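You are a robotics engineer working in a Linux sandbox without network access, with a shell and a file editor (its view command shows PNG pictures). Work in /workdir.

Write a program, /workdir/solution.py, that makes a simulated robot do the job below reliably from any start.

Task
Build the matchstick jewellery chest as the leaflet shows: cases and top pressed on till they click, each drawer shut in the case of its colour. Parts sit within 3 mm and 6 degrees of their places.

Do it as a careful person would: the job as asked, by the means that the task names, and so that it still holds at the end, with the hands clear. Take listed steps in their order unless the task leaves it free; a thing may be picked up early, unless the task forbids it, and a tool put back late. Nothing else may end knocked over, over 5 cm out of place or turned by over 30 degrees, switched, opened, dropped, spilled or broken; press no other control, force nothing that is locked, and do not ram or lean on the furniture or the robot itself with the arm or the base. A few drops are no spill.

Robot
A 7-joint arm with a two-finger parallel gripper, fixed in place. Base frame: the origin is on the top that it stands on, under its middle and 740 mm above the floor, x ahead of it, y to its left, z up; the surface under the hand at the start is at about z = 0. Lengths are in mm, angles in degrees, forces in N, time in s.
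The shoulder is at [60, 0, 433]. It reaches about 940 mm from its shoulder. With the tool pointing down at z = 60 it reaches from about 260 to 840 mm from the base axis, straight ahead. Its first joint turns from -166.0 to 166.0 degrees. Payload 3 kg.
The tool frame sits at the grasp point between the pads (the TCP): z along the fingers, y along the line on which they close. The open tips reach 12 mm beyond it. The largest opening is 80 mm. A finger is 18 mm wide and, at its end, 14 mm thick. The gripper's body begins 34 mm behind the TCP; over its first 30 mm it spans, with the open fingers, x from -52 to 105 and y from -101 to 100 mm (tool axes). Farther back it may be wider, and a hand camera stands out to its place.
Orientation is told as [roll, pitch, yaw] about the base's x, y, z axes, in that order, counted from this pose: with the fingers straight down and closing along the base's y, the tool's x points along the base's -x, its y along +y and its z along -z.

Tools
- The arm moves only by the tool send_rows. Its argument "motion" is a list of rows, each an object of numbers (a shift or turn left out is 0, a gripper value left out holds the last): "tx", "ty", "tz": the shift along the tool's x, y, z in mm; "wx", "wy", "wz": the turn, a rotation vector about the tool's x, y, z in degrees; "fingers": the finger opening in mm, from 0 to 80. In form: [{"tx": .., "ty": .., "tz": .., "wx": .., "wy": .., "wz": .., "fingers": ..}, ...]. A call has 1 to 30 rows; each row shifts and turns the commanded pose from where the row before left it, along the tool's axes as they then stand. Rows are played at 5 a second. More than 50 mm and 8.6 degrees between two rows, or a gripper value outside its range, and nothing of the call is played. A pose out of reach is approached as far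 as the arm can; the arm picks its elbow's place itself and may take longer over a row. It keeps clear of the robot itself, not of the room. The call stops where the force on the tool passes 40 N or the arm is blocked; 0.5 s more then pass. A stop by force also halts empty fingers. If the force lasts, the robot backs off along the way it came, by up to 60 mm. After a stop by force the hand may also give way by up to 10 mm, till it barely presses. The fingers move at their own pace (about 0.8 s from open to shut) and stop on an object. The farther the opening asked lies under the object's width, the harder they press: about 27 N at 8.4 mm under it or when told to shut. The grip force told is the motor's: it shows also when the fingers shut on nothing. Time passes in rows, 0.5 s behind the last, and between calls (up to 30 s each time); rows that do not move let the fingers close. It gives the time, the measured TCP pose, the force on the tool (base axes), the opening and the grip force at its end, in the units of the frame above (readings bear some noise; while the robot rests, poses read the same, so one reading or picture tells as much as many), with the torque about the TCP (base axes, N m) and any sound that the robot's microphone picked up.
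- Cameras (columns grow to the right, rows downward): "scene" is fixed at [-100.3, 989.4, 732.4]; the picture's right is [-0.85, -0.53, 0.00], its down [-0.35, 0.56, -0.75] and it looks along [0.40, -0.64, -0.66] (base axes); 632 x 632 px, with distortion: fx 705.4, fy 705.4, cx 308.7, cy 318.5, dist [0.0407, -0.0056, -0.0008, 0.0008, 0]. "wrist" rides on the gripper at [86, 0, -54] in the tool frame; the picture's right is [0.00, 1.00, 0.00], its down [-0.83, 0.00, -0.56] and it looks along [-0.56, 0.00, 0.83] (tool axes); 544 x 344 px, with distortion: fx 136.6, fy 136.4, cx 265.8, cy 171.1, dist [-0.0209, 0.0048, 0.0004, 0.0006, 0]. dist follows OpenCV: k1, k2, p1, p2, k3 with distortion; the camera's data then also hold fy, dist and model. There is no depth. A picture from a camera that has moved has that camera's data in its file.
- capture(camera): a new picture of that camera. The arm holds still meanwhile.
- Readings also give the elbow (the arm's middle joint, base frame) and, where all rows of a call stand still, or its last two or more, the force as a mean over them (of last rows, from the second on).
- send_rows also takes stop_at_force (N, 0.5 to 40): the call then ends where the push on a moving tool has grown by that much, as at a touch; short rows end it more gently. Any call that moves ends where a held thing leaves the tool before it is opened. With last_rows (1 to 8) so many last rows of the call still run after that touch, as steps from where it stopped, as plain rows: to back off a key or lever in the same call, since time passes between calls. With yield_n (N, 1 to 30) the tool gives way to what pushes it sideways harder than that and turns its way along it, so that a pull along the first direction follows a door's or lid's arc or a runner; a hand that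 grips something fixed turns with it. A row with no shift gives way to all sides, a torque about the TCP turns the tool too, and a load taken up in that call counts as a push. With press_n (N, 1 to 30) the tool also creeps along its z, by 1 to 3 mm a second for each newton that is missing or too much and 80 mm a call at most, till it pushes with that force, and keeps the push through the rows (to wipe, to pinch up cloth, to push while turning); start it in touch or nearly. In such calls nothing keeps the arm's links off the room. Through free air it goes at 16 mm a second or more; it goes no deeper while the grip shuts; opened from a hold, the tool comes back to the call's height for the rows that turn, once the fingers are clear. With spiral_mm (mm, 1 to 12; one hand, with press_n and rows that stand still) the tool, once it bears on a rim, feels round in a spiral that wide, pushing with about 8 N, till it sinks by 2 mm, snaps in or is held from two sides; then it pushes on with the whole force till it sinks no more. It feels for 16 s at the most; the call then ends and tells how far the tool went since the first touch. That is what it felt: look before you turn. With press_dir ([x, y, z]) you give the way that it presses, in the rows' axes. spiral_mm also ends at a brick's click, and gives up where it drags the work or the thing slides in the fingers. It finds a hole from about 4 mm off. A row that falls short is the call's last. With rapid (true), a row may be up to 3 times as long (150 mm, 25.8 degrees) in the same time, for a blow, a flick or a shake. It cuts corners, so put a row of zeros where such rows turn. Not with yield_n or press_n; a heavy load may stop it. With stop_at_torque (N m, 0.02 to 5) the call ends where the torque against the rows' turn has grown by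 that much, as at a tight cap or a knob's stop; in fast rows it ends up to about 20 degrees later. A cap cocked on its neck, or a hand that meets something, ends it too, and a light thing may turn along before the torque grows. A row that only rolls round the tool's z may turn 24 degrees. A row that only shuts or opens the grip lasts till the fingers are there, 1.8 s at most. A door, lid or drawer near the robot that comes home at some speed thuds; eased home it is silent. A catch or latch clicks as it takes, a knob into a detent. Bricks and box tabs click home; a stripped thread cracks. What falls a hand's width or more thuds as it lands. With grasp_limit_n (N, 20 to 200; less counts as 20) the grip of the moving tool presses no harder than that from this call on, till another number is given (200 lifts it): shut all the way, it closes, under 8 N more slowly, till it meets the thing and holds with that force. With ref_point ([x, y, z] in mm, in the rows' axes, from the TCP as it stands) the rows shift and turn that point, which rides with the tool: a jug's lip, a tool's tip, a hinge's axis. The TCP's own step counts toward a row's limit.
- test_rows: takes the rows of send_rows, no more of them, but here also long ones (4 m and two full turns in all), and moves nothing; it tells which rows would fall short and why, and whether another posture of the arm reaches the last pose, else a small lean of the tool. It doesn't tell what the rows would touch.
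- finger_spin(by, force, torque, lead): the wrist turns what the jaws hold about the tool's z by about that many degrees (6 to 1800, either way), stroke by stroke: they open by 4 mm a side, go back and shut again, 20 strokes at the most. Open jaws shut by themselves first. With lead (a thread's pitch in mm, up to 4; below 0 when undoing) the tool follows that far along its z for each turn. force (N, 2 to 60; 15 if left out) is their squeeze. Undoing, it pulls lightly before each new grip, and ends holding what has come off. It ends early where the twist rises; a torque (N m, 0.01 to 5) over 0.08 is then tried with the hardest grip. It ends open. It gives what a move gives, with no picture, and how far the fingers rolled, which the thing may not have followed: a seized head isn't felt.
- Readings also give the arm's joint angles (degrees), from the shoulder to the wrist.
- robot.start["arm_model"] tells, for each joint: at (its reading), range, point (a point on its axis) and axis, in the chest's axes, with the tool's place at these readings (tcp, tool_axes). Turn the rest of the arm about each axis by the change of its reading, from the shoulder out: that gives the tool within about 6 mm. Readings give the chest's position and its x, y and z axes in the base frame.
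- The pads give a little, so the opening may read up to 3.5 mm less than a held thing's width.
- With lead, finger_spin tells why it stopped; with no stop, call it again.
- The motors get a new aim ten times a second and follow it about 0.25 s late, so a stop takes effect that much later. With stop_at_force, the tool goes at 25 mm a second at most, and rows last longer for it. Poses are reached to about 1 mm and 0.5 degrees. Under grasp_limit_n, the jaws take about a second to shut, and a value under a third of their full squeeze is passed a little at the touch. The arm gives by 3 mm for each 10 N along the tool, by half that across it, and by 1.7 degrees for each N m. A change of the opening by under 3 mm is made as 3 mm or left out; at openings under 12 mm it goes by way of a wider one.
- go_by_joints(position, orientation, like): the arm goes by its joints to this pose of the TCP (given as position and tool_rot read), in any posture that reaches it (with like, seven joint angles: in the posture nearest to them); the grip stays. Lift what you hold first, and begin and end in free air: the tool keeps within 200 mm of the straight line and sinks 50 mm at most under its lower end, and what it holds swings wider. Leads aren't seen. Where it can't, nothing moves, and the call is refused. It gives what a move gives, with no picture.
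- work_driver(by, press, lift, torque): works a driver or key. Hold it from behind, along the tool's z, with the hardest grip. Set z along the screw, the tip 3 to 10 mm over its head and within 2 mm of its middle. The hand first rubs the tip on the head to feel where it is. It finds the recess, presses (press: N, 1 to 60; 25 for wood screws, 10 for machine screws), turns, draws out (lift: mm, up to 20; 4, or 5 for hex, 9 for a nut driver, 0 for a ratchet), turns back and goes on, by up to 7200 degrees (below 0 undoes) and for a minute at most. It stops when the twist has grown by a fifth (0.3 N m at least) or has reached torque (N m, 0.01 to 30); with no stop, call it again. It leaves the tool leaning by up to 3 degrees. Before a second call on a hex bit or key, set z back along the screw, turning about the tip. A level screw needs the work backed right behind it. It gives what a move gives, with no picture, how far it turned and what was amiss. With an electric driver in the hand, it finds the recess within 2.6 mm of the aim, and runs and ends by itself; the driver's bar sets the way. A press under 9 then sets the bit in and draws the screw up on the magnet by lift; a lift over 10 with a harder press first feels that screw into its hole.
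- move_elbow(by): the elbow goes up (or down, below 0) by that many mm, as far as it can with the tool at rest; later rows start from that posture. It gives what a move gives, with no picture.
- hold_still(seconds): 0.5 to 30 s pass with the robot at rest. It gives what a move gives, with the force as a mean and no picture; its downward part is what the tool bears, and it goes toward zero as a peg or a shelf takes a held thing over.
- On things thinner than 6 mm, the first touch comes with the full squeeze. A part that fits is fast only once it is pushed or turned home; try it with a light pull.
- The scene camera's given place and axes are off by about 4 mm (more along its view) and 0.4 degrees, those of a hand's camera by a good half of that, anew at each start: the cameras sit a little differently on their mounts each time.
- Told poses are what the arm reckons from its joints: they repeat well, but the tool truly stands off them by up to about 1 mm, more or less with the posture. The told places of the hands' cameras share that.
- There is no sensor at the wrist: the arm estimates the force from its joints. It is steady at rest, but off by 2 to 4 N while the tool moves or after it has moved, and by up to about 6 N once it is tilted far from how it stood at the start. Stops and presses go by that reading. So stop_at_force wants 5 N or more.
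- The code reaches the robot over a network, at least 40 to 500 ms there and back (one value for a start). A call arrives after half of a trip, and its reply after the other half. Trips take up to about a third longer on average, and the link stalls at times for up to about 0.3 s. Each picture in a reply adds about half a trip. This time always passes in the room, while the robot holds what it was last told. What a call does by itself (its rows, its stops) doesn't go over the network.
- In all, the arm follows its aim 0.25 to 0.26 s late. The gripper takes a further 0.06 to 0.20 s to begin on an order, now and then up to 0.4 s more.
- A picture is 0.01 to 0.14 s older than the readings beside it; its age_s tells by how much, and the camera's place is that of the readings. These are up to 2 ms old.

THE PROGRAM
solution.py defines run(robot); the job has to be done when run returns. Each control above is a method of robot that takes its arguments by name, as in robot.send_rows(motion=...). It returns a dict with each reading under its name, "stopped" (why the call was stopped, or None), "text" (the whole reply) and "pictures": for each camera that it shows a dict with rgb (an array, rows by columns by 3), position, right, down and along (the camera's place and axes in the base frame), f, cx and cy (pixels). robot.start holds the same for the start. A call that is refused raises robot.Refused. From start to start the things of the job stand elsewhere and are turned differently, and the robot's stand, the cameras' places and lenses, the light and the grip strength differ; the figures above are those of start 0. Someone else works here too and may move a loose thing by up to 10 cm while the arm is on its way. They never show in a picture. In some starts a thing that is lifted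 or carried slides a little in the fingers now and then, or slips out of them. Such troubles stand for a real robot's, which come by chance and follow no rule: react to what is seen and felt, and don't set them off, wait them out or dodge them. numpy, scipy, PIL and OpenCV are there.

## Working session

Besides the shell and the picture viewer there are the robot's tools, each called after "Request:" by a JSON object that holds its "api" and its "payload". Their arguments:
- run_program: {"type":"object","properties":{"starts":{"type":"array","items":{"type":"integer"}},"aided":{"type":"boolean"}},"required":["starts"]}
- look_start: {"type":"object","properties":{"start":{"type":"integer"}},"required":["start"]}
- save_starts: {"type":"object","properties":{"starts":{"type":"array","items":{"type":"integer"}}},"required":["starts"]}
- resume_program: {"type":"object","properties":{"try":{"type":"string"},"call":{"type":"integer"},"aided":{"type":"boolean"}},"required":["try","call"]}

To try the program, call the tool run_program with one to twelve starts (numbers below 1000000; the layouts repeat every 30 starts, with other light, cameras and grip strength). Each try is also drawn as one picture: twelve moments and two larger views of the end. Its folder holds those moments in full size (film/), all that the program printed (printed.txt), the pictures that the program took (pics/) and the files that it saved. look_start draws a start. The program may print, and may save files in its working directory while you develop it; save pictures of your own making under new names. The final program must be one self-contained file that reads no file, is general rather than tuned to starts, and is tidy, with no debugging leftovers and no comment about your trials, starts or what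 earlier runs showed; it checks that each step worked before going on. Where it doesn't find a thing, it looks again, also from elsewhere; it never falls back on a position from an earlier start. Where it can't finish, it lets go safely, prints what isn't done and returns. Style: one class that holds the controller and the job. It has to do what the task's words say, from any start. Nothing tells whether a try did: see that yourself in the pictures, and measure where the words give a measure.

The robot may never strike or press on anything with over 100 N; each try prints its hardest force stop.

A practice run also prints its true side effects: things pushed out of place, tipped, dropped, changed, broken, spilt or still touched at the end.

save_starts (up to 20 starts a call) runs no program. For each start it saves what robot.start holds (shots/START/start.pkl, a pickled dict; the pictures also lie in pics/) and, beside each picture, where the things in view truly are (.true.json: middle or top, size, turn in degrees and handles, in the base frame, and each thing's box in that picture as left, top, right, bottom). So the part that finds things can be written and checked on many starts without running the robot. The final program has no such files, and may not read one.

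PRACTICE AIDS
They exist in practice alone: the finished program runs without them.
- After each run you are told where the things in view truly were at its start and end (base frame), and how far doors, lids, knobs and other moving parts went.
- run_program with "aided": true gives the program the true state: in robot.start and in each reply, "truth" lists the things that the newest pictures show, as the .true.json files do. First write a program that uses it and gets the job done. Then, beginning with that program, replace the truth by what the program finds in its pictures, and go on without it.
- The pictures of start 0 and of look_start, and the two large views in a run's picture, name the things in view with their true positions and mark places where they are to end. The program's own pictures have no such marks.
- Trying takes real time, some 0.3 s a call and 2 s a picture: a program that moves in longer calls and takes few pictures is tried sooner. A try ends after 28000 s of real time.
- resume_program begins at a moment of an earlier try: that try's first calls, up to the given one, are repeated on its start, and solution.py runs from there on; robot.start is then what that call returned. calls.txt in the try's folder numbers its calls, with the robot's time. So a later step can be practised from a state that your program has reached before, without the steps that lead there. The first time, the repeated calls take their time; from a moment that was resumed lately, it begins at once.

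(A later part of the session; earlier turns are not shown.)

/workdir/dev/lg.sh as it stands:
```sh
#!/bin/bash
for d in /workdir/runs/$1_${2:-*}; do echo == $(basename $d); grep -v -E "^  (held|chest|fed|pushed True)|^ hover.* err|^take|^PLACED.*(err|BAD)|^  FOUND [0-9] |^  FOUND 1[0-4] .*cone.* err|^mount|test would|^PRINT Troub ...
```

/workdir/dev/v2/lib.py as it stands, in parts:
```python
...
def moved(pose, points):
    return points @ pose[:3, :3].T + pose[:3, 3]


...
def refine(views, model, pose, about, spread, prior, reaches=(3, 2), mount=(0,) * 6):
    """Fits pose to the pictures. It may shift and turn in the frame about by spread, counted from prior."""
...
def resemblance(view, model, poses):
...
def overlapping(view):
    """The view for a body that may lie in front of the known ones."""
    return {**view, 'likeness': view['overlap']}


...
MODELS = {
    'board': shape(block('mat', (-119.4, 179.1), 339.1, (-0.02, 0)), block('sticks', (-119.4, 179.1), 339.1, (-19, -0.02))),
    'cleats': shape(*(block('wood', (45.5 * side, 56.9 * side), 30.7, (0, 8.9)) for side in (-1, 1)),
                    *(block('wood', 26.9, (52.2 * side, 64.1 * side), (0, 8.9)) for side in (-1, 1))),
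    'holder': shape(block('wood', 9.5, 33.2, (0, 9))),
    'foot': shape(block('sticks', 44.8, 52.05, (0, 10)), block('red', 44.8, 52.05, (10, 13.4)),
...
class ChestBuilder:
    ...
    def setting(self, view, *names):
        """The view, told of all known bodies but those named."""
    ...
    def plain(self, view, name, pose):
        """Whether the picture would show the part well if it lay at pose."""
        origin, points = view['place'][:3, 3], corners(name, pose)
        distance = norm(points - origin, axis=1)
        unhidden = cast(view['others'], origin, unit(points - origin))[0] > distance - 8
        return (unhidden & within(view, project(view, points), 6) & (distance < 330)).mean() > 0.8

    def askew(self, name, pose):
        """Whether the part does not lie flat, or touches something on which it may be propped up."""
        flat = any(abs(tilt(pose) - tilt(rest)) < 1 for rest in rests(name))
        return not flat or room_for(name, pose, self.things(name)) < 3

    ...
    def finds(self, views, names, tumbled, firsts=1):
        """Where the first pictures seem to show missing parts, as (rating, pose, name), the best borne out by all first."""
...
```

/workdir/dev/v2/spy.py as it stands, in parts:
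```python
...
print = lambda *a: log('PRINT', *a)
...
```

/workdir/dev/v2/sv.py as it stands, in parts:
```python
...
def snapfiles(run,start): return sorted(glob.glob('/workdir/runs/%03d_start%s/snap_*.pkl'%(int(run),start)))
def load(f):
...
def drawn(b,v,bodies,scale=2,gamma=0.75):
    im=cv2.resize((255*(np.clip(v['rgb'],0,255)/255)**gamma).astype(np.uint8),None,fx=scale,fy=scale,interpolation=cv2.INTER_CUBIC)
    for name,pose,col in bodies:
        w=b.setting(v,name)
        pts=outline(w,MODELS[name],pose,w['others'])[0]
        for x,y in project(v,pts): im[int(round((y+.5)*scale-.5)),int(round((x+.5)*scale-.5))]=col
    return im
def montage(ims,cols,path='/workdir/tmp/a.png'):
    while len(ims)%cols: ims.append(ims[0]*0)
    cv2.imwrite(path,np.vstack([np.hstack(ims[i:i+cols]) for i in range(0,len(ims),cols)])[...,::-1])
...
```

```bash
df -h /workdir /tmp | cat; free -m; ps aux --sort=-%cpu | head -8 | cut -c1-160; ls /workdir/runs | tail -14; du -sh /workdir/runs; cd /workdir/dev/v2; ../lg.sh 037 "" 70
```

```text
Filesystem      Size  Used Avail Use% Mounted on
/dev/vda        252G  4.6G   77G   6% /
/dev/vda        252G  4.6G   77G   6% /
               total        used        free      shared  buff/cache   available
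Mem:            3987         300        3770          13          79        3686
Swap:              0           0           0
USER       PID %CPU %MEM    VSZ   RSS TTY      STAT START   TIME COMMAND
root         1  0.3  0.3  65860 13692 ?        S<Ll  2026   3:14 /process_api --firecracker-init --addr 0.0.0.0:2024 --max-ws-buffer-size 32768 --block-local-co
root     10551  0.1  0.0      0     0 ?        I    05:57   0:11 [kdamond.0]
root        48  0.1  0.0      0     0 ?        S     2026   1:36 [kswapd0]
root     19341  0.0  0.0      0     0 ?        I    06:16   0:02 [kworker/0:0-events]
root       301  0.0  0.0      0     0 ?        I<    2026   0:12 [kworker/1:1H-kblockd]
root        15  0.0  0.0      0     0 ?        I     2026   0:11 [rcu_preempt]
036_start216
036_start217
037_start218
037_start219
037_start220
037_start221
037_start222
037_start223
037_start224
037_start225
037_start226
037_start227
037_start228
037_start229
3.0G	/workdir/runs
== 037_start218
== 037_start219
== 037_start220
== 037_start221
== 037_start222
== 037_start223
== 037_start224
  travel True 47.0s [ 30.  306.  136.2] [ 69.  62.   3.  60.  -3.  57. -18.]
  SLID 36 [-0.2  0.1 -2.6  1.8] 9.5/0.31 15.2/0.41 15.1/0.41 err [-0.8 -0.2 -0.5] a-0 t2/0
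  #442 1065s send_rows [381.7, 424.4, 172.0] [-0.8, 0.1, -2.4] 7.8 ['stopped in row 4: the held thing left the tool; the commanded pose is now the mea
PRINT Trouble: the mirror slipped out of the fingers.
  FOUND 64 mirror [110.3   2.6   6.3] err [-1.4 -0.6  1.4] a0 t81/82 1.20
  looked 5 27s True [([85.0, 21.0, 10.0], 82)]
PRINT Trouble: no way to take the mirror.
  FOUND 200 mirror [-127.3  238.     6.7] BAD [-211.4  183.8   -4.8] a131 t92/82 1.30
  looked 136 546s True [([85.0, 21.0, 10.0], 82)]
PRINT Trouble: no way to take the mirror.
  looked 121 438s False [([85.0, 21.0, 10.0], 82)]
Traceback (most recent call last):
  File "solution.py", line 1587, in run
    try: Logged(Spy(robot)).build(); log('END cpu %.0f drift %.2f %.2f' % (time.process_time(), np.median(DRIFT or [0]), max(DRIFT or [0])))
         ~~~~~~~~~~~~~~~~~~~~~~~~^^
  File "solution.py", line 1482, in build
    self.fit_part(to_do[0])
    ~~~~~~~~~~~~~^^^^^^^^^^
  File "solution.py", line 1460, in fit_part
    return self.put_in(name) if kind(name) == 'drawer' else self.put_on(name)
                                                            ~~~~~~~~~~~^^^^^^
  File "solution.py", line 1364, in put_on
    self.fetch(name)
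    ~~~~~~~~~~^^^^^^
  File "solution.py", line 1292, in fetch
    self.track_down(name)
    ~~~~~~~~~~~~~~~^^^^^^
  File "solution.py", line 1552, in track_down
    try: super().track_down(name)
         ~~~~~~~~~~~~~~~~~~^^^^^^
  File "solution.py", line 1046, in track_down
    hints = self.finds(self.look_down_on(spot), self.lost, True)
  File "solution.py", line 991, in finds
    for pose in self.candidates(known[k], name, tumbled):
                                ~~~~~^^^
IndexError: list index out of range

== 037_start225
  SLID 24 [ 0.1  0.3 -2.5  0.7] 19.6/0.35 28.3/0.45 err [-0.3  0.   1. ] a-0 t1/0
  #332 688s send_rows [195.1, 524.4, 68.7] [1.6, 1.1, -0.9] 28.1 ['stopped in row 7: the held thing left the tool; the commanded pose is now the measu
PRINT Trouble: the blue drawer slipped out of the fingers.
  FOUND 50 blue drawer [-70.8 149.4   0.1] err [-0.9 -0.7  1. ] a-0 t0/0 1.50
  looked 5 33s True [([-77.0, 150.0, 9.0], 0)]
  LEANS 4.7 71 [ 3.2 -0.2 -0.9  0.8] 16.3/0.45 24.1/0.40 BAD [ 2.2 -0.2 -0.6] a1 t5/0
  LEANS 4.2 76 [ 1.8 -0.4 -1.3  0. ] 16.3/0.49 21.2/0.39 BAD [ 0.8 -0.4 -0.9] a-0 t4/0
  LEANS 6.9 78 [ 2.  -0.3 -0.5  0. ] 15.5/0.46 21.8/0.45 BAD [ 0.6 -0.3 -0.1] a-0 t7/0
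PRINT Trouble: the right cone is not on its seat.
  FOUND 108 right cone [-115.8  313.1  -16.1] BAD [-105.8  303.1 -187. ] a0 t104/0 1.29
  looked 30 92s True [([-10.0, -27.0, 167.0], 0), ([-11.0, 27.0, 167.0], 0)]
PRINT Trouble: no way to take the right cone.
  #825 1861s send_rows [183.5, 363.2, 173.4] [-0.5, 0.1, 1.7] 51.2 ['stopped in row 15: the force on the tool passed its limit at 45 N (the readings a
  looked 27 91s False [([-11.0, -27.0, 167.0], 0), ([-11.0, 27.0, 167.0], 0)]
PRINT Trouble: the arm was stopped on its way.
  FOUND 140 right cone [-114.8  306.7  -16.1] BAD [-106.   296.6 -187. ] a0 t104/0 1.42
  looked 5 10s True [([-10.0, -27.0, 167.0], 0), ([-11.0, 27.0, 167.0], 0)]
PRINT Trouble: no way to take the right cone.
  FOUND 145 right cone [-113.4  118.4  -16.1] BAD [-105.2  108.3 -187. ] a0 t104/0 1.41
  looked 5 11s True [([-10.0, -27.0, 167.0], 0), ([-11.0, 27.0, 167.0], 0)]
PRINT Trouble: no way to take the right cone.
  FOUND 164 right cone [ -1.2  50.1 139.9] BAD [ 7.5 20.3 -9.6] a0 t12/0 1.23
  looked 19 62s True [([-10.0, -27.0, 167.0], 0), ([-11.0, 27.0, 167.0], 0)]
PRINT Trouble: no way to take the right cone.
PRINT Stopped, as the right cone could not be fitted. Not done: right cone.
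END cpu 539 drift 0.10 0.55
== 037_start226
== 037_start227
== 037_start228
== 037_start229
```

```bash
cd /workdir/runs; for d in 037_*; do echo $d $(ls $d | wc -l) $(ls -l --time-style=+%H:%M $d | awk 'NR>1{print $6}' | sort | sed -n '1p;$p' | tr '\n' ' ') $(ls $d | grep -v snap | tr '\n' ' '); done; tail -n 3 037_start218/calls.txt 037_start226/calls.txt | cut -c1-200; cat 037_start218/printed.txt | head; echo; sed -n '/left cone\|right cone/,$p' 037_start225/log.txt | grep -v '^  FOUND 1\?[0-9] ' | sed -n '/PLACED mirror/,/Trouble/p' | cut -c1-170
```

```text
037_start218 11 05:41 05:42 log.txt pics printed.txt solution.py
037_start219 11 05:41 05:42 log.txt pics printed.txt solution.py
037_start220 11 05:41 05:42 log.txt pics printed.txt solution.py
037_start221 11 05:41 05:43 log.txt pics printed.txt solution.py
037_start222 11 05:41 05:59 log.txt pics printed.txt solution.py
037_start223 11 05:41 05:59 log.txt pics printed.txt solution.py
037_start224 329 00:00 07:05 calls.txt film film.png log.txt pics printed.txt solution.py
037_start225 172 00:00 06:37 calls.txt film film.png log.txt pics printed.txt solution.py
037_start226 11 05:41 05:43 log.txt pics printed.txt solution.py
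037_start227 11 05:41 05:42 log.txt pics printed.txt solution.py
037_start228 11 05:41 05:58 log.txt pics printed.txt solution.py
037_start229 11 05:41 05:57 log.txt pics printed.txt solution.py

PLACED mirror 68 [ 0.7 -0.   1.1  0.2  1.4 -0.1] err [-1.8  0.6  0.2] a-0 t0/3 #489 t1043
take left cone [-1.5  0.  17.9] [-17.2  30.    0.   67.1] #489 t1043
 hover 69 left cone 1.59/0.66 err [ 0.3  0.2 -0.1] a0 t0/0
  held 70 [ 0.1  0.1 -0.  -0. ] 3.6/0.66 3.9/0.70 err [-0.6 -0.3 -0.1] a0 t0/1
  chest 70 [ 0.7 -0.3 -0.  -0.1] 14.5/0.44 14.8/0.44 
  held 71 [ 0.1  0.  -0.  -0. ] 3.5/0.65 3.4/0.62 err [-0.4 -0.1  0.2] a0 t0/0
  LEANS 4.7 71 [ 3.2 -0.2 -0.9  0.8] 16.3/0.45 24.1/0.40 BAD [ 2.2 -0.2 -0.6] a1 t5/0
  held 72 [ 0.  0. -0. -0.] 3.4/0.64 3.5/0.65 err [-0.7 -0.1  0.2] a0 t0/0
  chest 72 [ 0.3 -0.3 -0.  -0.5] 16.9/0.46 17.1/0.35 
  pushed False [-0.8  0.8  0.1] 10N
  pushed False [-0.8  0.8  0.1] 10N
  chest 73 [ 0.4 -0.2 -0.  -0.5] 13.9/0.41 15.6/0.44 
PLACED left cone 73 [-0.6  0.3  0.1 -0.  -0.  -0. ] err [-0.1 -0.1 -0.2] a0 t0/0 #529 t1121
take right cone [-1.5  0.  17.9] [90.1 30.   0.  12.7] #529 t1121
 hover 74 right cone 1.71/0.79 err [-0.1  0.7 -0.1] a0 t0/0
  held 75 [0.3 0.1 0.  0. ] 3.3/0.61 3.7/0.66 err [-0.5 -0.2  0.2] a0 t0/0
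  chest 75 [ 0.4 -0.2 -0.1 -0.1] 15.0/0.47 15.3/0.48 
  held 76 [ 0.2  0.   0.  -0. ] 3.1/0.58 3.2/0.59 err [-0.5 -0.1  0. ] a0 t0/0
  LEANS 4.2 76 [ 1.8 -0.4 -1.3  0. ] 16.3/0.49 21.2/0.39 BAD [ 0.8 -0.4 -0.9] a-0 t4/0
  held 77 [ 0.  0. -0. -0.] 3.2/0.59 3.2/0.59 err [-0.5 -0.1  0. ] a0 t0/0
  chest 77 [ 0.5 -0.3 -0.1  0.3] 16.4/0.49 20.0/0.39 
  pushed False [-0.3  0.3  0.5] 13N
  pushed False [-0.3  0.3  0.5] 13N
  LEANS 6.9 78 [ 2.  -0.3 -0.5  0. ] 15.5/0.46 21.8/0.45 BAD [ 0.6 -0.3 -0.1] a-0 t7/0
PLACED right cone 78 False err [-1.1 -0.3 -0.3] a0 t0/0 #568 t1199
PRINT Trouble: the right cone is not on its seat.tail: cannot open '037_start218/calls.txt' for reading: No such file or directory
tail: cannot open '037_start226/calls.txt' for reading: No such file or directory
```

View /workdir/runs/037_start224/film.png

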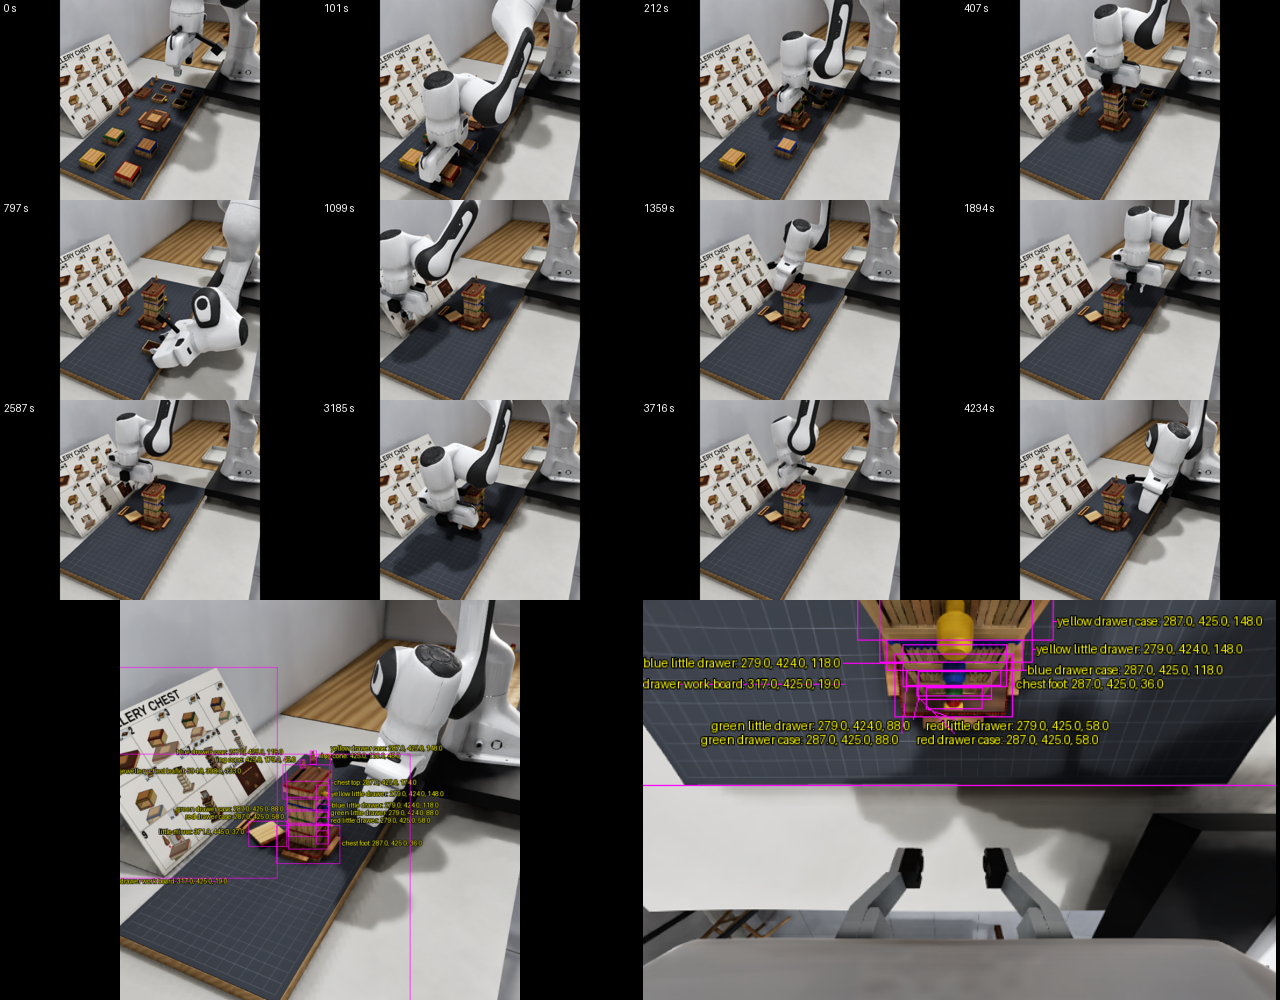

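```bash
dmesg 2>/dev/null | grep -i -E "oom|killed" | tail -12 | cut -c1-200; cd /workdir/dev/v2; cat ts4.py; cat common.py; cat sv.py | head -40
```

```text
"""replay take_stock on all runs"""
import sys,glob,re,time
from ts import *
def one(d):
    run,st=re.findall(r'(\d+)_start(\d+)',d)[0]
    try: b,views=stock(run,st)
    except Exception as e: return ''
    t=time.time(); b.look_down_on=lambda s: []; b.take_stock(views); bad=[]
    for n,p in b.loose.items():
        q=inv(b.board)@p; e=min(norm(q[:2,3]-STD[m]) for m in STD if m==n or kind(m)==kind(n)=='cone')
        if e>2.5 or kind(n)!='cone' and abs(heading(q))>3 or tilt(q)>1: bad.append((n,q[:2,3].round(),round(heading(q))))
    return '%s %s %.0fs lost %s bad %s'%(run,st,time.time()-t,list(b.lost),bad)
if __name__=='__main__':
    from multiprocessing import Pool
    for l in Pool(2).imap(one,sorted(sum((glob.glob('/workdir/runs/%s_*'%r) for r in sys.argv[1:]),[]))): print(l,flush=True)
import sys; sys.path.insert(0,'/workdir/dev')
from models import *
from data import load, files, save, up
import pickle, glob
np.set_printoptions(suppress=True, precision=2, linewidth=200)
SEATS = {'foot': frame()}
SEATS.update({c + ' case': frame((0, 0, 14 + 30.1 * k)) for k, c in enumerate(COLOURS)})
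SEATS['top'] = frame((0, 0, 134.5))
SEATS.update({c + ' drawer': frame((-1, 0, 21 + 30.1 * k)) for k, c in enumerate(COLOURS)})
SEATS.update({'mirror': frame((19.5, 0, 141.8)), 'left cone': frame((-12, 27, 149.5)), 'right cone': frame((-12, -27, 149.5))})
RUNS = {1:16, 9:16, 10:16, 15:16, **{s:17 for s in (0,2,3,4,5,6,7,8,11,12)}}
def gam(im,g=0.7): return (255*(np.clip(im,0,255)/255.)**g).astype(np.uint8)
def bodies(s, M, board):
    B = {n: p for n, p in s['loose'].items()}
    B.update({n: s['foot'] @ SEATS[n] for n in s['built']})
    if s['held']: B[s['held']] = s['pose'] @ s['in_hand']
    B.update(board=board, cleats=board, holder=board @ frame((142, 0, 0)))
    B = {n: (M[n], p) for n, p in B.items()}
    B['hand'] = (hand(s['opening']), s['pose'])
    return B
def render(view, B):
    h, w = view['rgb'].shape[:2]
    px = np.mgrid[:h, :w][::-1].reshape(2, -1).T
    d, st, n, b = cast(list(B.values()), view['place'][:3, 3], rays_of(view, px))
    return (PAINT[st] * np.where(b < 0, 1, 0.75 + 0.25 * n[:, 2])[:, None]).reshape(h, w, 3), st.reshape(h, w)
def draw(view, pts, S, crop=None, col=(0, 255, 255), im=None, g=0.7):
    x0, y0, x1, y1 = crop or (0, 0, *view['rgb'].shape[1::-1])
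    if im is None: im = up(gam(view['rgb'][y0:y1, x0:x1], g), S)
    for x, y in (project(view, pts) - (x0, y0) + 0.5) * S - 0.5:
        if 0 <= x < im.shape[1] - 1 and 0 <= y < im.shape[0] - 1: im[int(y + .5), int(x + .5)] = col
    return im
"""sv.py RUN START ks [cols scale overlay crop]: montage of snaps with the state's outlines"""
import sys,glob,pickle,cv2,numpy as np
from lib import *
def snapfiles(run,start): return sorted(glob.glob('/workdir/runs/%03d_start%s/snap_*.pkl'%(int(run),start)))
def load(f):
    s=pickle.load(open(f,'rb')); c=s['cam']; c['rgb']=cv2.imdecode(np.frombuffer(c['png'],np.uint8),1)
    b=ChestBuilder.__new__(ChestBuilder); b.__dict__.update({k:v for k,v in s.items() if k not in('cam','truth','tag','call')}); b.random=np.random.default_rng(0)
    class R:
        def capture(self,camera): return {'pictures':{'wrist':c}}
        def hold_still(self,seconds): return None
    if norm(b.mount[:3,3])<20:
        b.mount=b.mount@inv(b.pose)@develop(c)['place']
    b.note=lambda r: r; b.__dict__.setdefault('unreached',[])
    b.robot=R(); return b,b.picture(),s
def drawn(b,v,bodies,scale=2,gamma=0.75):
    im=cv2.resize((255*(np.clip(v['rgb'],0,255)/255)**gamma).astype(np.uint8),None,fx=scale,fy=scale,interpolation=cv2.INTER_CUBIC)
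    for name,pose,col in bodies:
        w=b.setting(v,name)
        pts=outline(w,MODELS[name],pose,w['others'])[0]
        for x,y in project(v,pts): im[int(round((y+.5)*scale-.5)),int(round((x+.5)*scale-.5))]=col
    return im
def montage(ims,cols,path='/workdir/tmp/a.png'):
    while len(ims)%cols: ims.append(ims[0]*0)
    cv2.imwrite(path,np.vstack([np.hstack(ims[i:i+cols]) for i in range(0,len(ims),cols)])[...,::-1])
if __name__=='__main__':
    fs=snapfiles(*sys.argv[1:3]); a=sys.argv+[None]*5; ims=[]; sc=float(a[5] or 1)
    for k in eval(sys.argv[3]):
        b,v,s=load(fs[k]); bodies=[]
        if a[6]=='1':
            bodies=[(n,p,(0,255,255)) for n,p in b.places().items()]+([(b.held,b.pose@b.in_hand,(255,0,255))] if b.held else [])
        im=drawn(b,v,bodies,sc)
        if a[7]: x0,y0,x1,y1=(int(t*sc) for t in eval(a[7])); im=im[y0:y1,x0:x1].copy()
        cv2.putText(im,'%d %s'%(k,s['tag']),(4,14),0,.5,(255,255,0),1); ims.append(im)
    montage(ims,int(a[4] or 2))
```

```bash
cd /workdir/dev/v2; export OMP_NUM_THREADS=1; python sv.py 037 225 "[71,76,78,108]" 2 1.3 1; cp /workdir/tmp/a.png /workdir/tmp/b.png; python sv.py 037 224 "[61,62,63,64,199,200]" 2 1.2 0; grep -h -E "LEANS" /workdir/runs/0[23]*/log.txt | cut -c1-120 | head -40; grep -h -B1 -A1 "JAM" /workdir/runs/0[23]*/log.txt | cut -c1-120 | head -30
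```

```text
  LEANS 3.3 58 [ 0.6  2.2  0.5 -0.1] -3.1/0.13 7.1/0.19 BAD [ 3.1  1.7 -4.6] a-1 t0/6
  LEANS 0.2 60 [-1.1  3.3 -0.5  0.4] 15.6/0.21 22.4/0.23 BAD [ 1.5  2.8 -5.5] a-1 t0/6
  LEANS 1.7 61 [-1.1  3.3 -0.5  0.4] -3.4/0.14 2.6/0.16 BAD [-0.5  1.8 -8.5] a0 t0/11
  LEANS 1.5 62 [-1.1  3.3 -0.5  0.4] 2.9/0.16 6.5/0.17 BAD [ 0.5  2.8 -4.5] a0 t0/6
  LEANS 1.5 64 [-0.7  3.2  0.   0.3] 17.1/0.21 28.3/0.25 BAD [ 0.8  2.7 -4. ] a0 t0/6
  LEANS 1.7 66 [-1.4  4.1 -0.5 -0.2] 9.3/0.18 13.4/0.20 BAD [ 0.1  3.6 -4.5] a-0 t0/6
  LEANS 1.4 68 [-0.9  2.7  0.1 -0.1] 11.2/0.19 24.6/0.24 BAD [ 0.6  2.2 -3.9] a-0 t0/6
  LEANS 1.9 69 [-0.9  2.7  0.1 -0.1] -1.2/0.15 4.9/0.17 BAD [ 0.6  2.2 -3.9] a-0 t0/6
  LEANS 3.7 73 [-0.6  2.8 -0.1  0.3] -2.1/0.14 14.1/0.22 BAD [ 0.9  2.4 -4.1] a0 t0/6
  LEANS 2.9 74 [-0.6  2.8 -0.1  0.3] 0.5/0.15 11.6/0.21 BAD [ 0.9  2.4 -4.1] a0 t0/6
  LEANS 3.5 75 [-0.6  2.8 -0.1  0.3] -0.6/0.15 15.6/0.23 BAD [ 0.9  2.4 -4.1] a0 t0/6
  LEANS 3.2 76 [-0.6  2.8 -0.1  0.3] -1.2/0.14 15.2/0.22 BAD [ 0.9  2.4 -4.1] a0 t0/6
  LEANS 2.2 77 [-0.6  2.8 -0.1  0.3] -1.0/0.15 14.3/0.22 BAD [ 0.9  2.4 -4.1] a0 t0/6
  LEANS 3.6 80 [-0.6  2.8 -0.1  0.3] 9.0/0.20 19.9/0.25 BAD [ 0.9  2.4 -4.1] a0 t0/6
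  LEANS 2.7 81 [-0.6  2.8 -0.1  0.3] -0.1/0.15 13.0/0.21 BAD [ 0.9  2.4 -4.1] a0 t0/6
  LEANS 3.8 82 [-0.6  2.8 -0.1  0.3] -0.0/0.15 14.3/0.22 BAD [ 0.9  2.4 -4.1] a0 t0/6
  LEANS 3.2 83 [-0.6  2.8 -0.1  0.3] -1.8/0.14 12.7/0.21 BAD [ 0.9  2.4 -4.1] a0 t0/6
  LEANS 3.5 84 [-0.6  2.8 -0.1  0.3] -2.4/0.14 13.2/0.22 BAD [ 0.9  2.4 -4.1] a0 t0/6
  LEANS 3.7 87 [-0.6  2.8 -0.1  0.3] -1.6/0.14 19.4/0.25 BAD [ 0.9  2.4 -4.1] a0 t0/6
  LEANS 2.7 88 [-0.6  2.8 -0.1  0.3] -0.8/0.15 12.0/0.21 BAD [ 0.9  2.4 -4.1] a0 t0/6
  LEANS 3.0 89 [-0.6  2.8 -0.1  0.3] -1.7/0.14 8.7/0.19 BAD [ 0.9  2.4 -4.1] a0 t0/6
  LEANS 3.5 90 [-0.6  2.8 -0.1  0.3] -1.3/0.14 9.7/0.20 BAD [ 0.9  2.4 -4.1] a0 t0/6
  LEANS 2.6 91 [-0.6  2.8 -0.1  0.3] -1.2/0.14 11.3/0.21 BAD [ 0.9  2.4 -4.1] a0 t0/6
  LEANS 3.7 94 [-0.6  2.8 -0.1  0.3] -3.9/0.13 21.3/0.26 BAD [ 0.9  2.4 -4.1] a0 t0/6
  LEANS 2.3 95 [-0.6  2.8 -0.1  0.3] -2.5/0.14 18.0/0.24 BAD [ 0.9  2.4 -4.1] a0 t0/6
  LEANS 2.8 96 [-0.6  2.8 -0.1  0.3] 0.6/0.15 12.6/0.21 BAD [ 0.9  2.4 -4.1] a0 t0/6
  LEANS 3.3 97 [-0.6  2.8 -0.1  0.3] 0.6/0.15 12.7/0.21 BAD [ 0.9  2.4 -4.1] a0 t0/6
  LEANS 3.3 98 [-0.6  2.8 -0.1  0.3] -0.1/0.15 12.9/0.21 BAD [ 0.9  2.4 -4.1] a0 t0/6
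  LEANS 3.1 103 [-0.6  2.8 -0.1  0.3] 5.5/0.20 14.6/0.27 BAD [ 0.9  2.4 -4.1] a0 t0/6
  LEANS 1.9 104 [-0.6  2.8 -0.1  0.3] 12.1/0.24 17.1/0.28 BAD [ 0.9  2.4 -4.1] a0 t0/6
  LEANS 2.0 105 [-0.6  2.8 -0.1  0.3] 10.0/0.23 17.2/0.28 BAD [ 0.9  2.4 -4.1] a0 t0/6
  LEANS 1.8 106 [-0.6  2.8 -0.1  0.3] 10.3/0.23 17.0/0.27 BAD [ 0.9  2.4 -4.1] a0 t0/6
  LEANS 1.7 107 [-0.6  2.8 -0.1  0.3] 11.0/0.24 18.4/0.28 BAD [ 0.9  2.4 -4.1] a0 t0/6
  LEANS 3.1 110 [-0.6  2.8 -0.1  0.3] 7.0/0.21 15.0/0.27 BAD [ 0.9  2.4 -4.1] a0 t0/6
  LEANS 2.2 113 [-0.4  1.6  0.2 -0. ] -2.4/0.13 6.4/0.19 BAD [ 0.1  1.2 -6.9] a-0 t0/9
  LEANS 1.8 114 [-0.4  1.6  0.2 -0. ] 13.6/0.26 20.0/0.30 BAD [ 1.1  1.2 -3.9] a-0 t0/6
  LEANS 1.5 115 [-0.4  1.6  0.2 -0. ] 13.6/0.26 20.3/0.30 BAD [ 1.1  1.2 -3.9] a-0 t0/6
  LEANS 1.5 116 [-0.4  1.6  0.2 -0. ] 13.5/0.26 20.3/0.30 BAD [ 1.1  1.2 -3.9] a-0 t0/6
  LEANS 1.5 117 [-0.4  1.6  0.2 -0. ] 12.7/0.25 19.3/0.29 BAD [ 1.1  1.2 -3.9] a-0 t0/6
  LEANS 1.6 118 [-0.4  1.6  0.2 -0. ] 11.0/0.24 15.7/0.27 BAD [ 1.1  1.2 -3.9] a-0 t0/6
  chest 43 [ 0.1 -0.7  0.3  0. ] 92.6/0.41 92.1/0.41 
  JAM (-40, 0, 1.3) [-39.9   0.5   0.7] [-0.3  0.   0.4]
  held 44 [ 0.1  0.1 -0.1 -0.2] 37.3/0.72 37.5/0.72 err [ 0.6  0.9 -0.8] a0 t1/0
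--
  chest 46 [1.  0.1 0.6 0.1] 74.9/0.39 82.5/0.41 
  JAM (-46.5, 0, 1.9) [-49.3  -0.4   1.1] [-0.7  0.5 -0.5]
  held 47 [-0.5  0.2 -0.  -0.1] 37.0/0.72 37.1/0.72 err [-0.   0.6 -0.2] a0 t0/1
```

View /workdir/tmp/b.png

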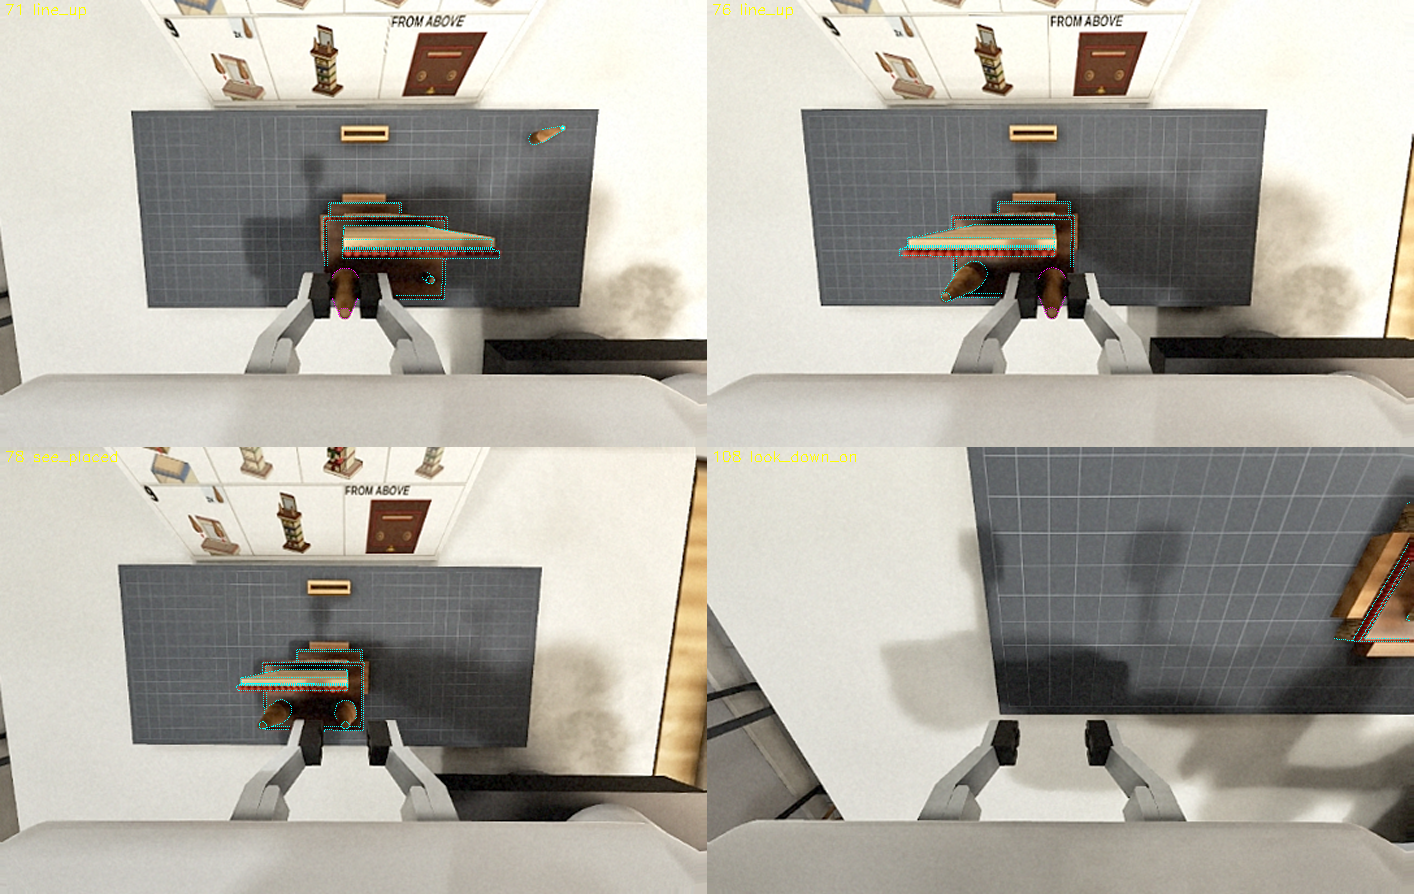

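View /workdir/tmp/a.png

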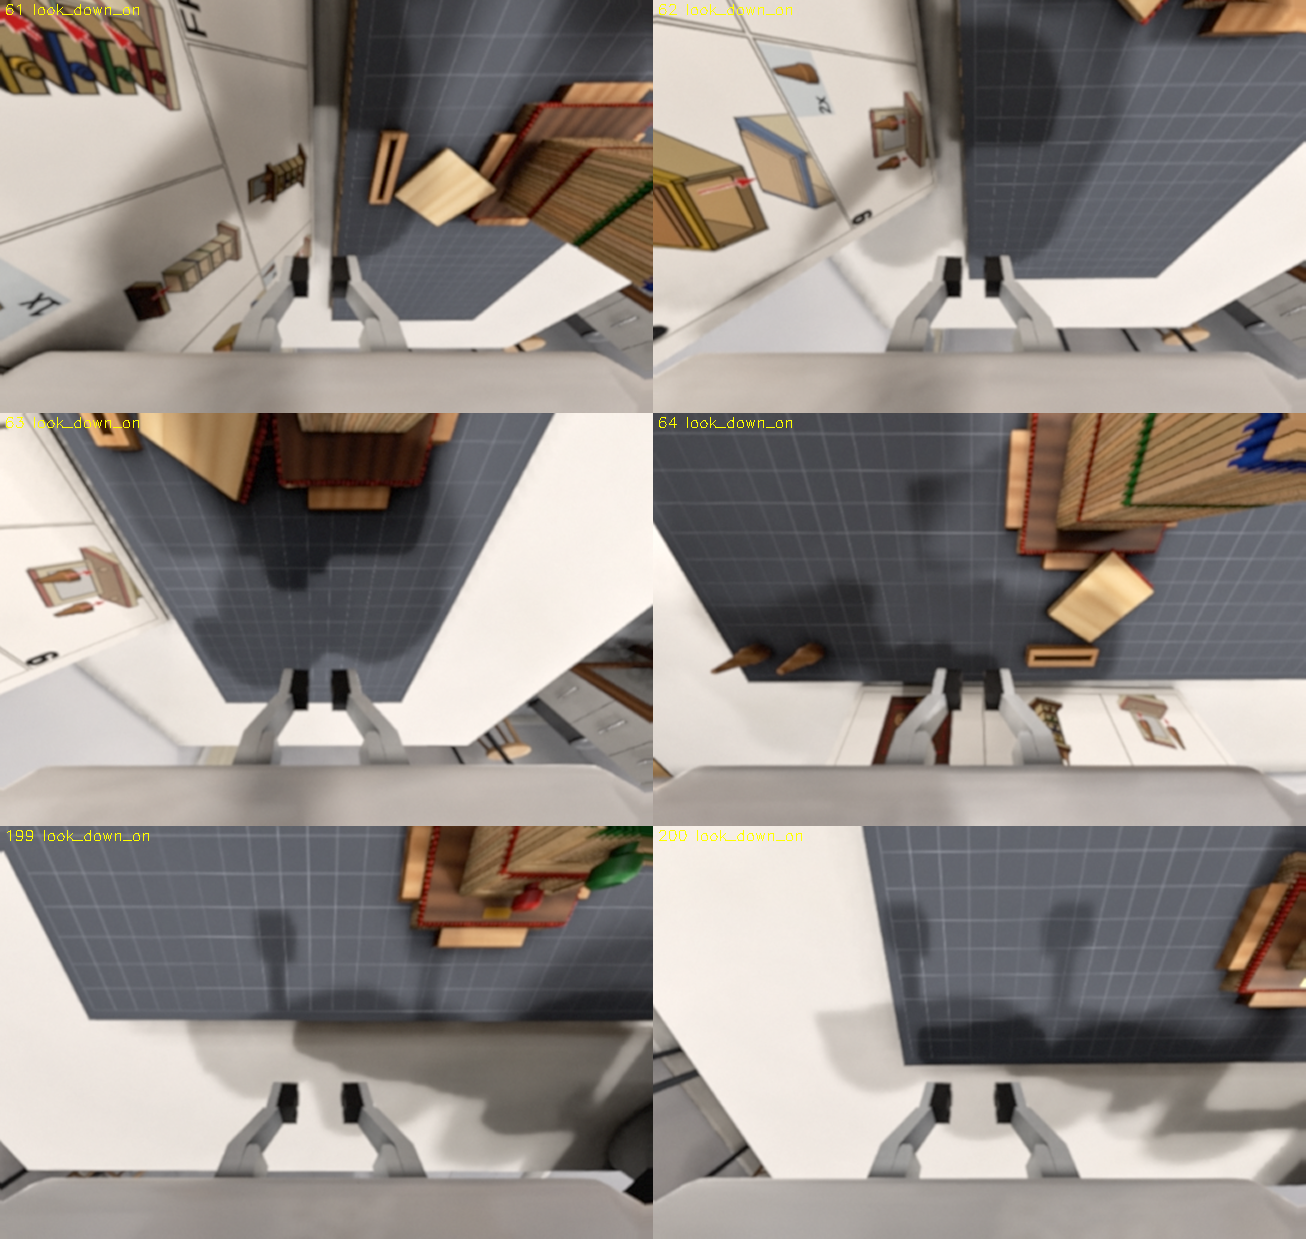

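```bash
cd /workdir/dev/v2; export OMP_NUM_THREADS=1
cat > t27.py <<'EOF'
from sv import *
np.set_printoptions(suppress=True,precision=2,linewidth=200)
fs=snapfiles('037','224'); L=[load(fs[k]) for k in (197,198,199,200)]; b=L[-1][0]; views=[l[1] for l in L]
f=b.finds(views,b.lost,True,4); r,p,n=f[0]; print(r,moved(inv(b.board),p[:3,3]),moved(inv(b.board)@p,MODELS[n]['middle']),(inv(b.board)@p)[:3,:3],b.askew(n,p))
ims=[]
for v in views:
    w=b.setting(v); print(b.plain(w,n,p),resemblance(w,MODELS[n],p[None]),resemblance(overlapping(w),MODELS[n],p[None]),refine([w],MODELS[n],p,p,(0,)*6,p)['support'])
    ims.append(drawn(b,v,[(n,p,(0,255,255))],1))
montage(ims,2)
EOF
python t27.py; sed -n '1,400p' /workdir/runs/037_start225/calls.txt | head -3; grep -n -E "^ *82[0-6]\b" /workdir/runs/037_start225/calls.txt | cut -c1-200
```

```text
1.2622713598579256 [-126.71  211.83    5.01] [-126.93  179.34    5.64] [[-0.96  0.29 -0.01]
 [ 0.   -0.02 -1.  ]
 [-0.29 -0.96  0.02]] True
True [0.83] [0.83] 0.4669619795832637
False [0.47] [0.47] 0
False [0.3] [0.3] 0.0006492763914209706
False [0.39] [0.39] 0.002342548760308599
1 0.2 s capture
2 8.3 s test_rows
3 13.9 s send_rows
820:820 1850.6 s test_rows
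821:821 1854.0 s send_rows
822:822 1855.5 s hold_still
823:823 1856.0 s capture
824:824 1857.3 s test_rows
825:825 1861.3 s send_rows
826:826 1863.4 s hold_still
```

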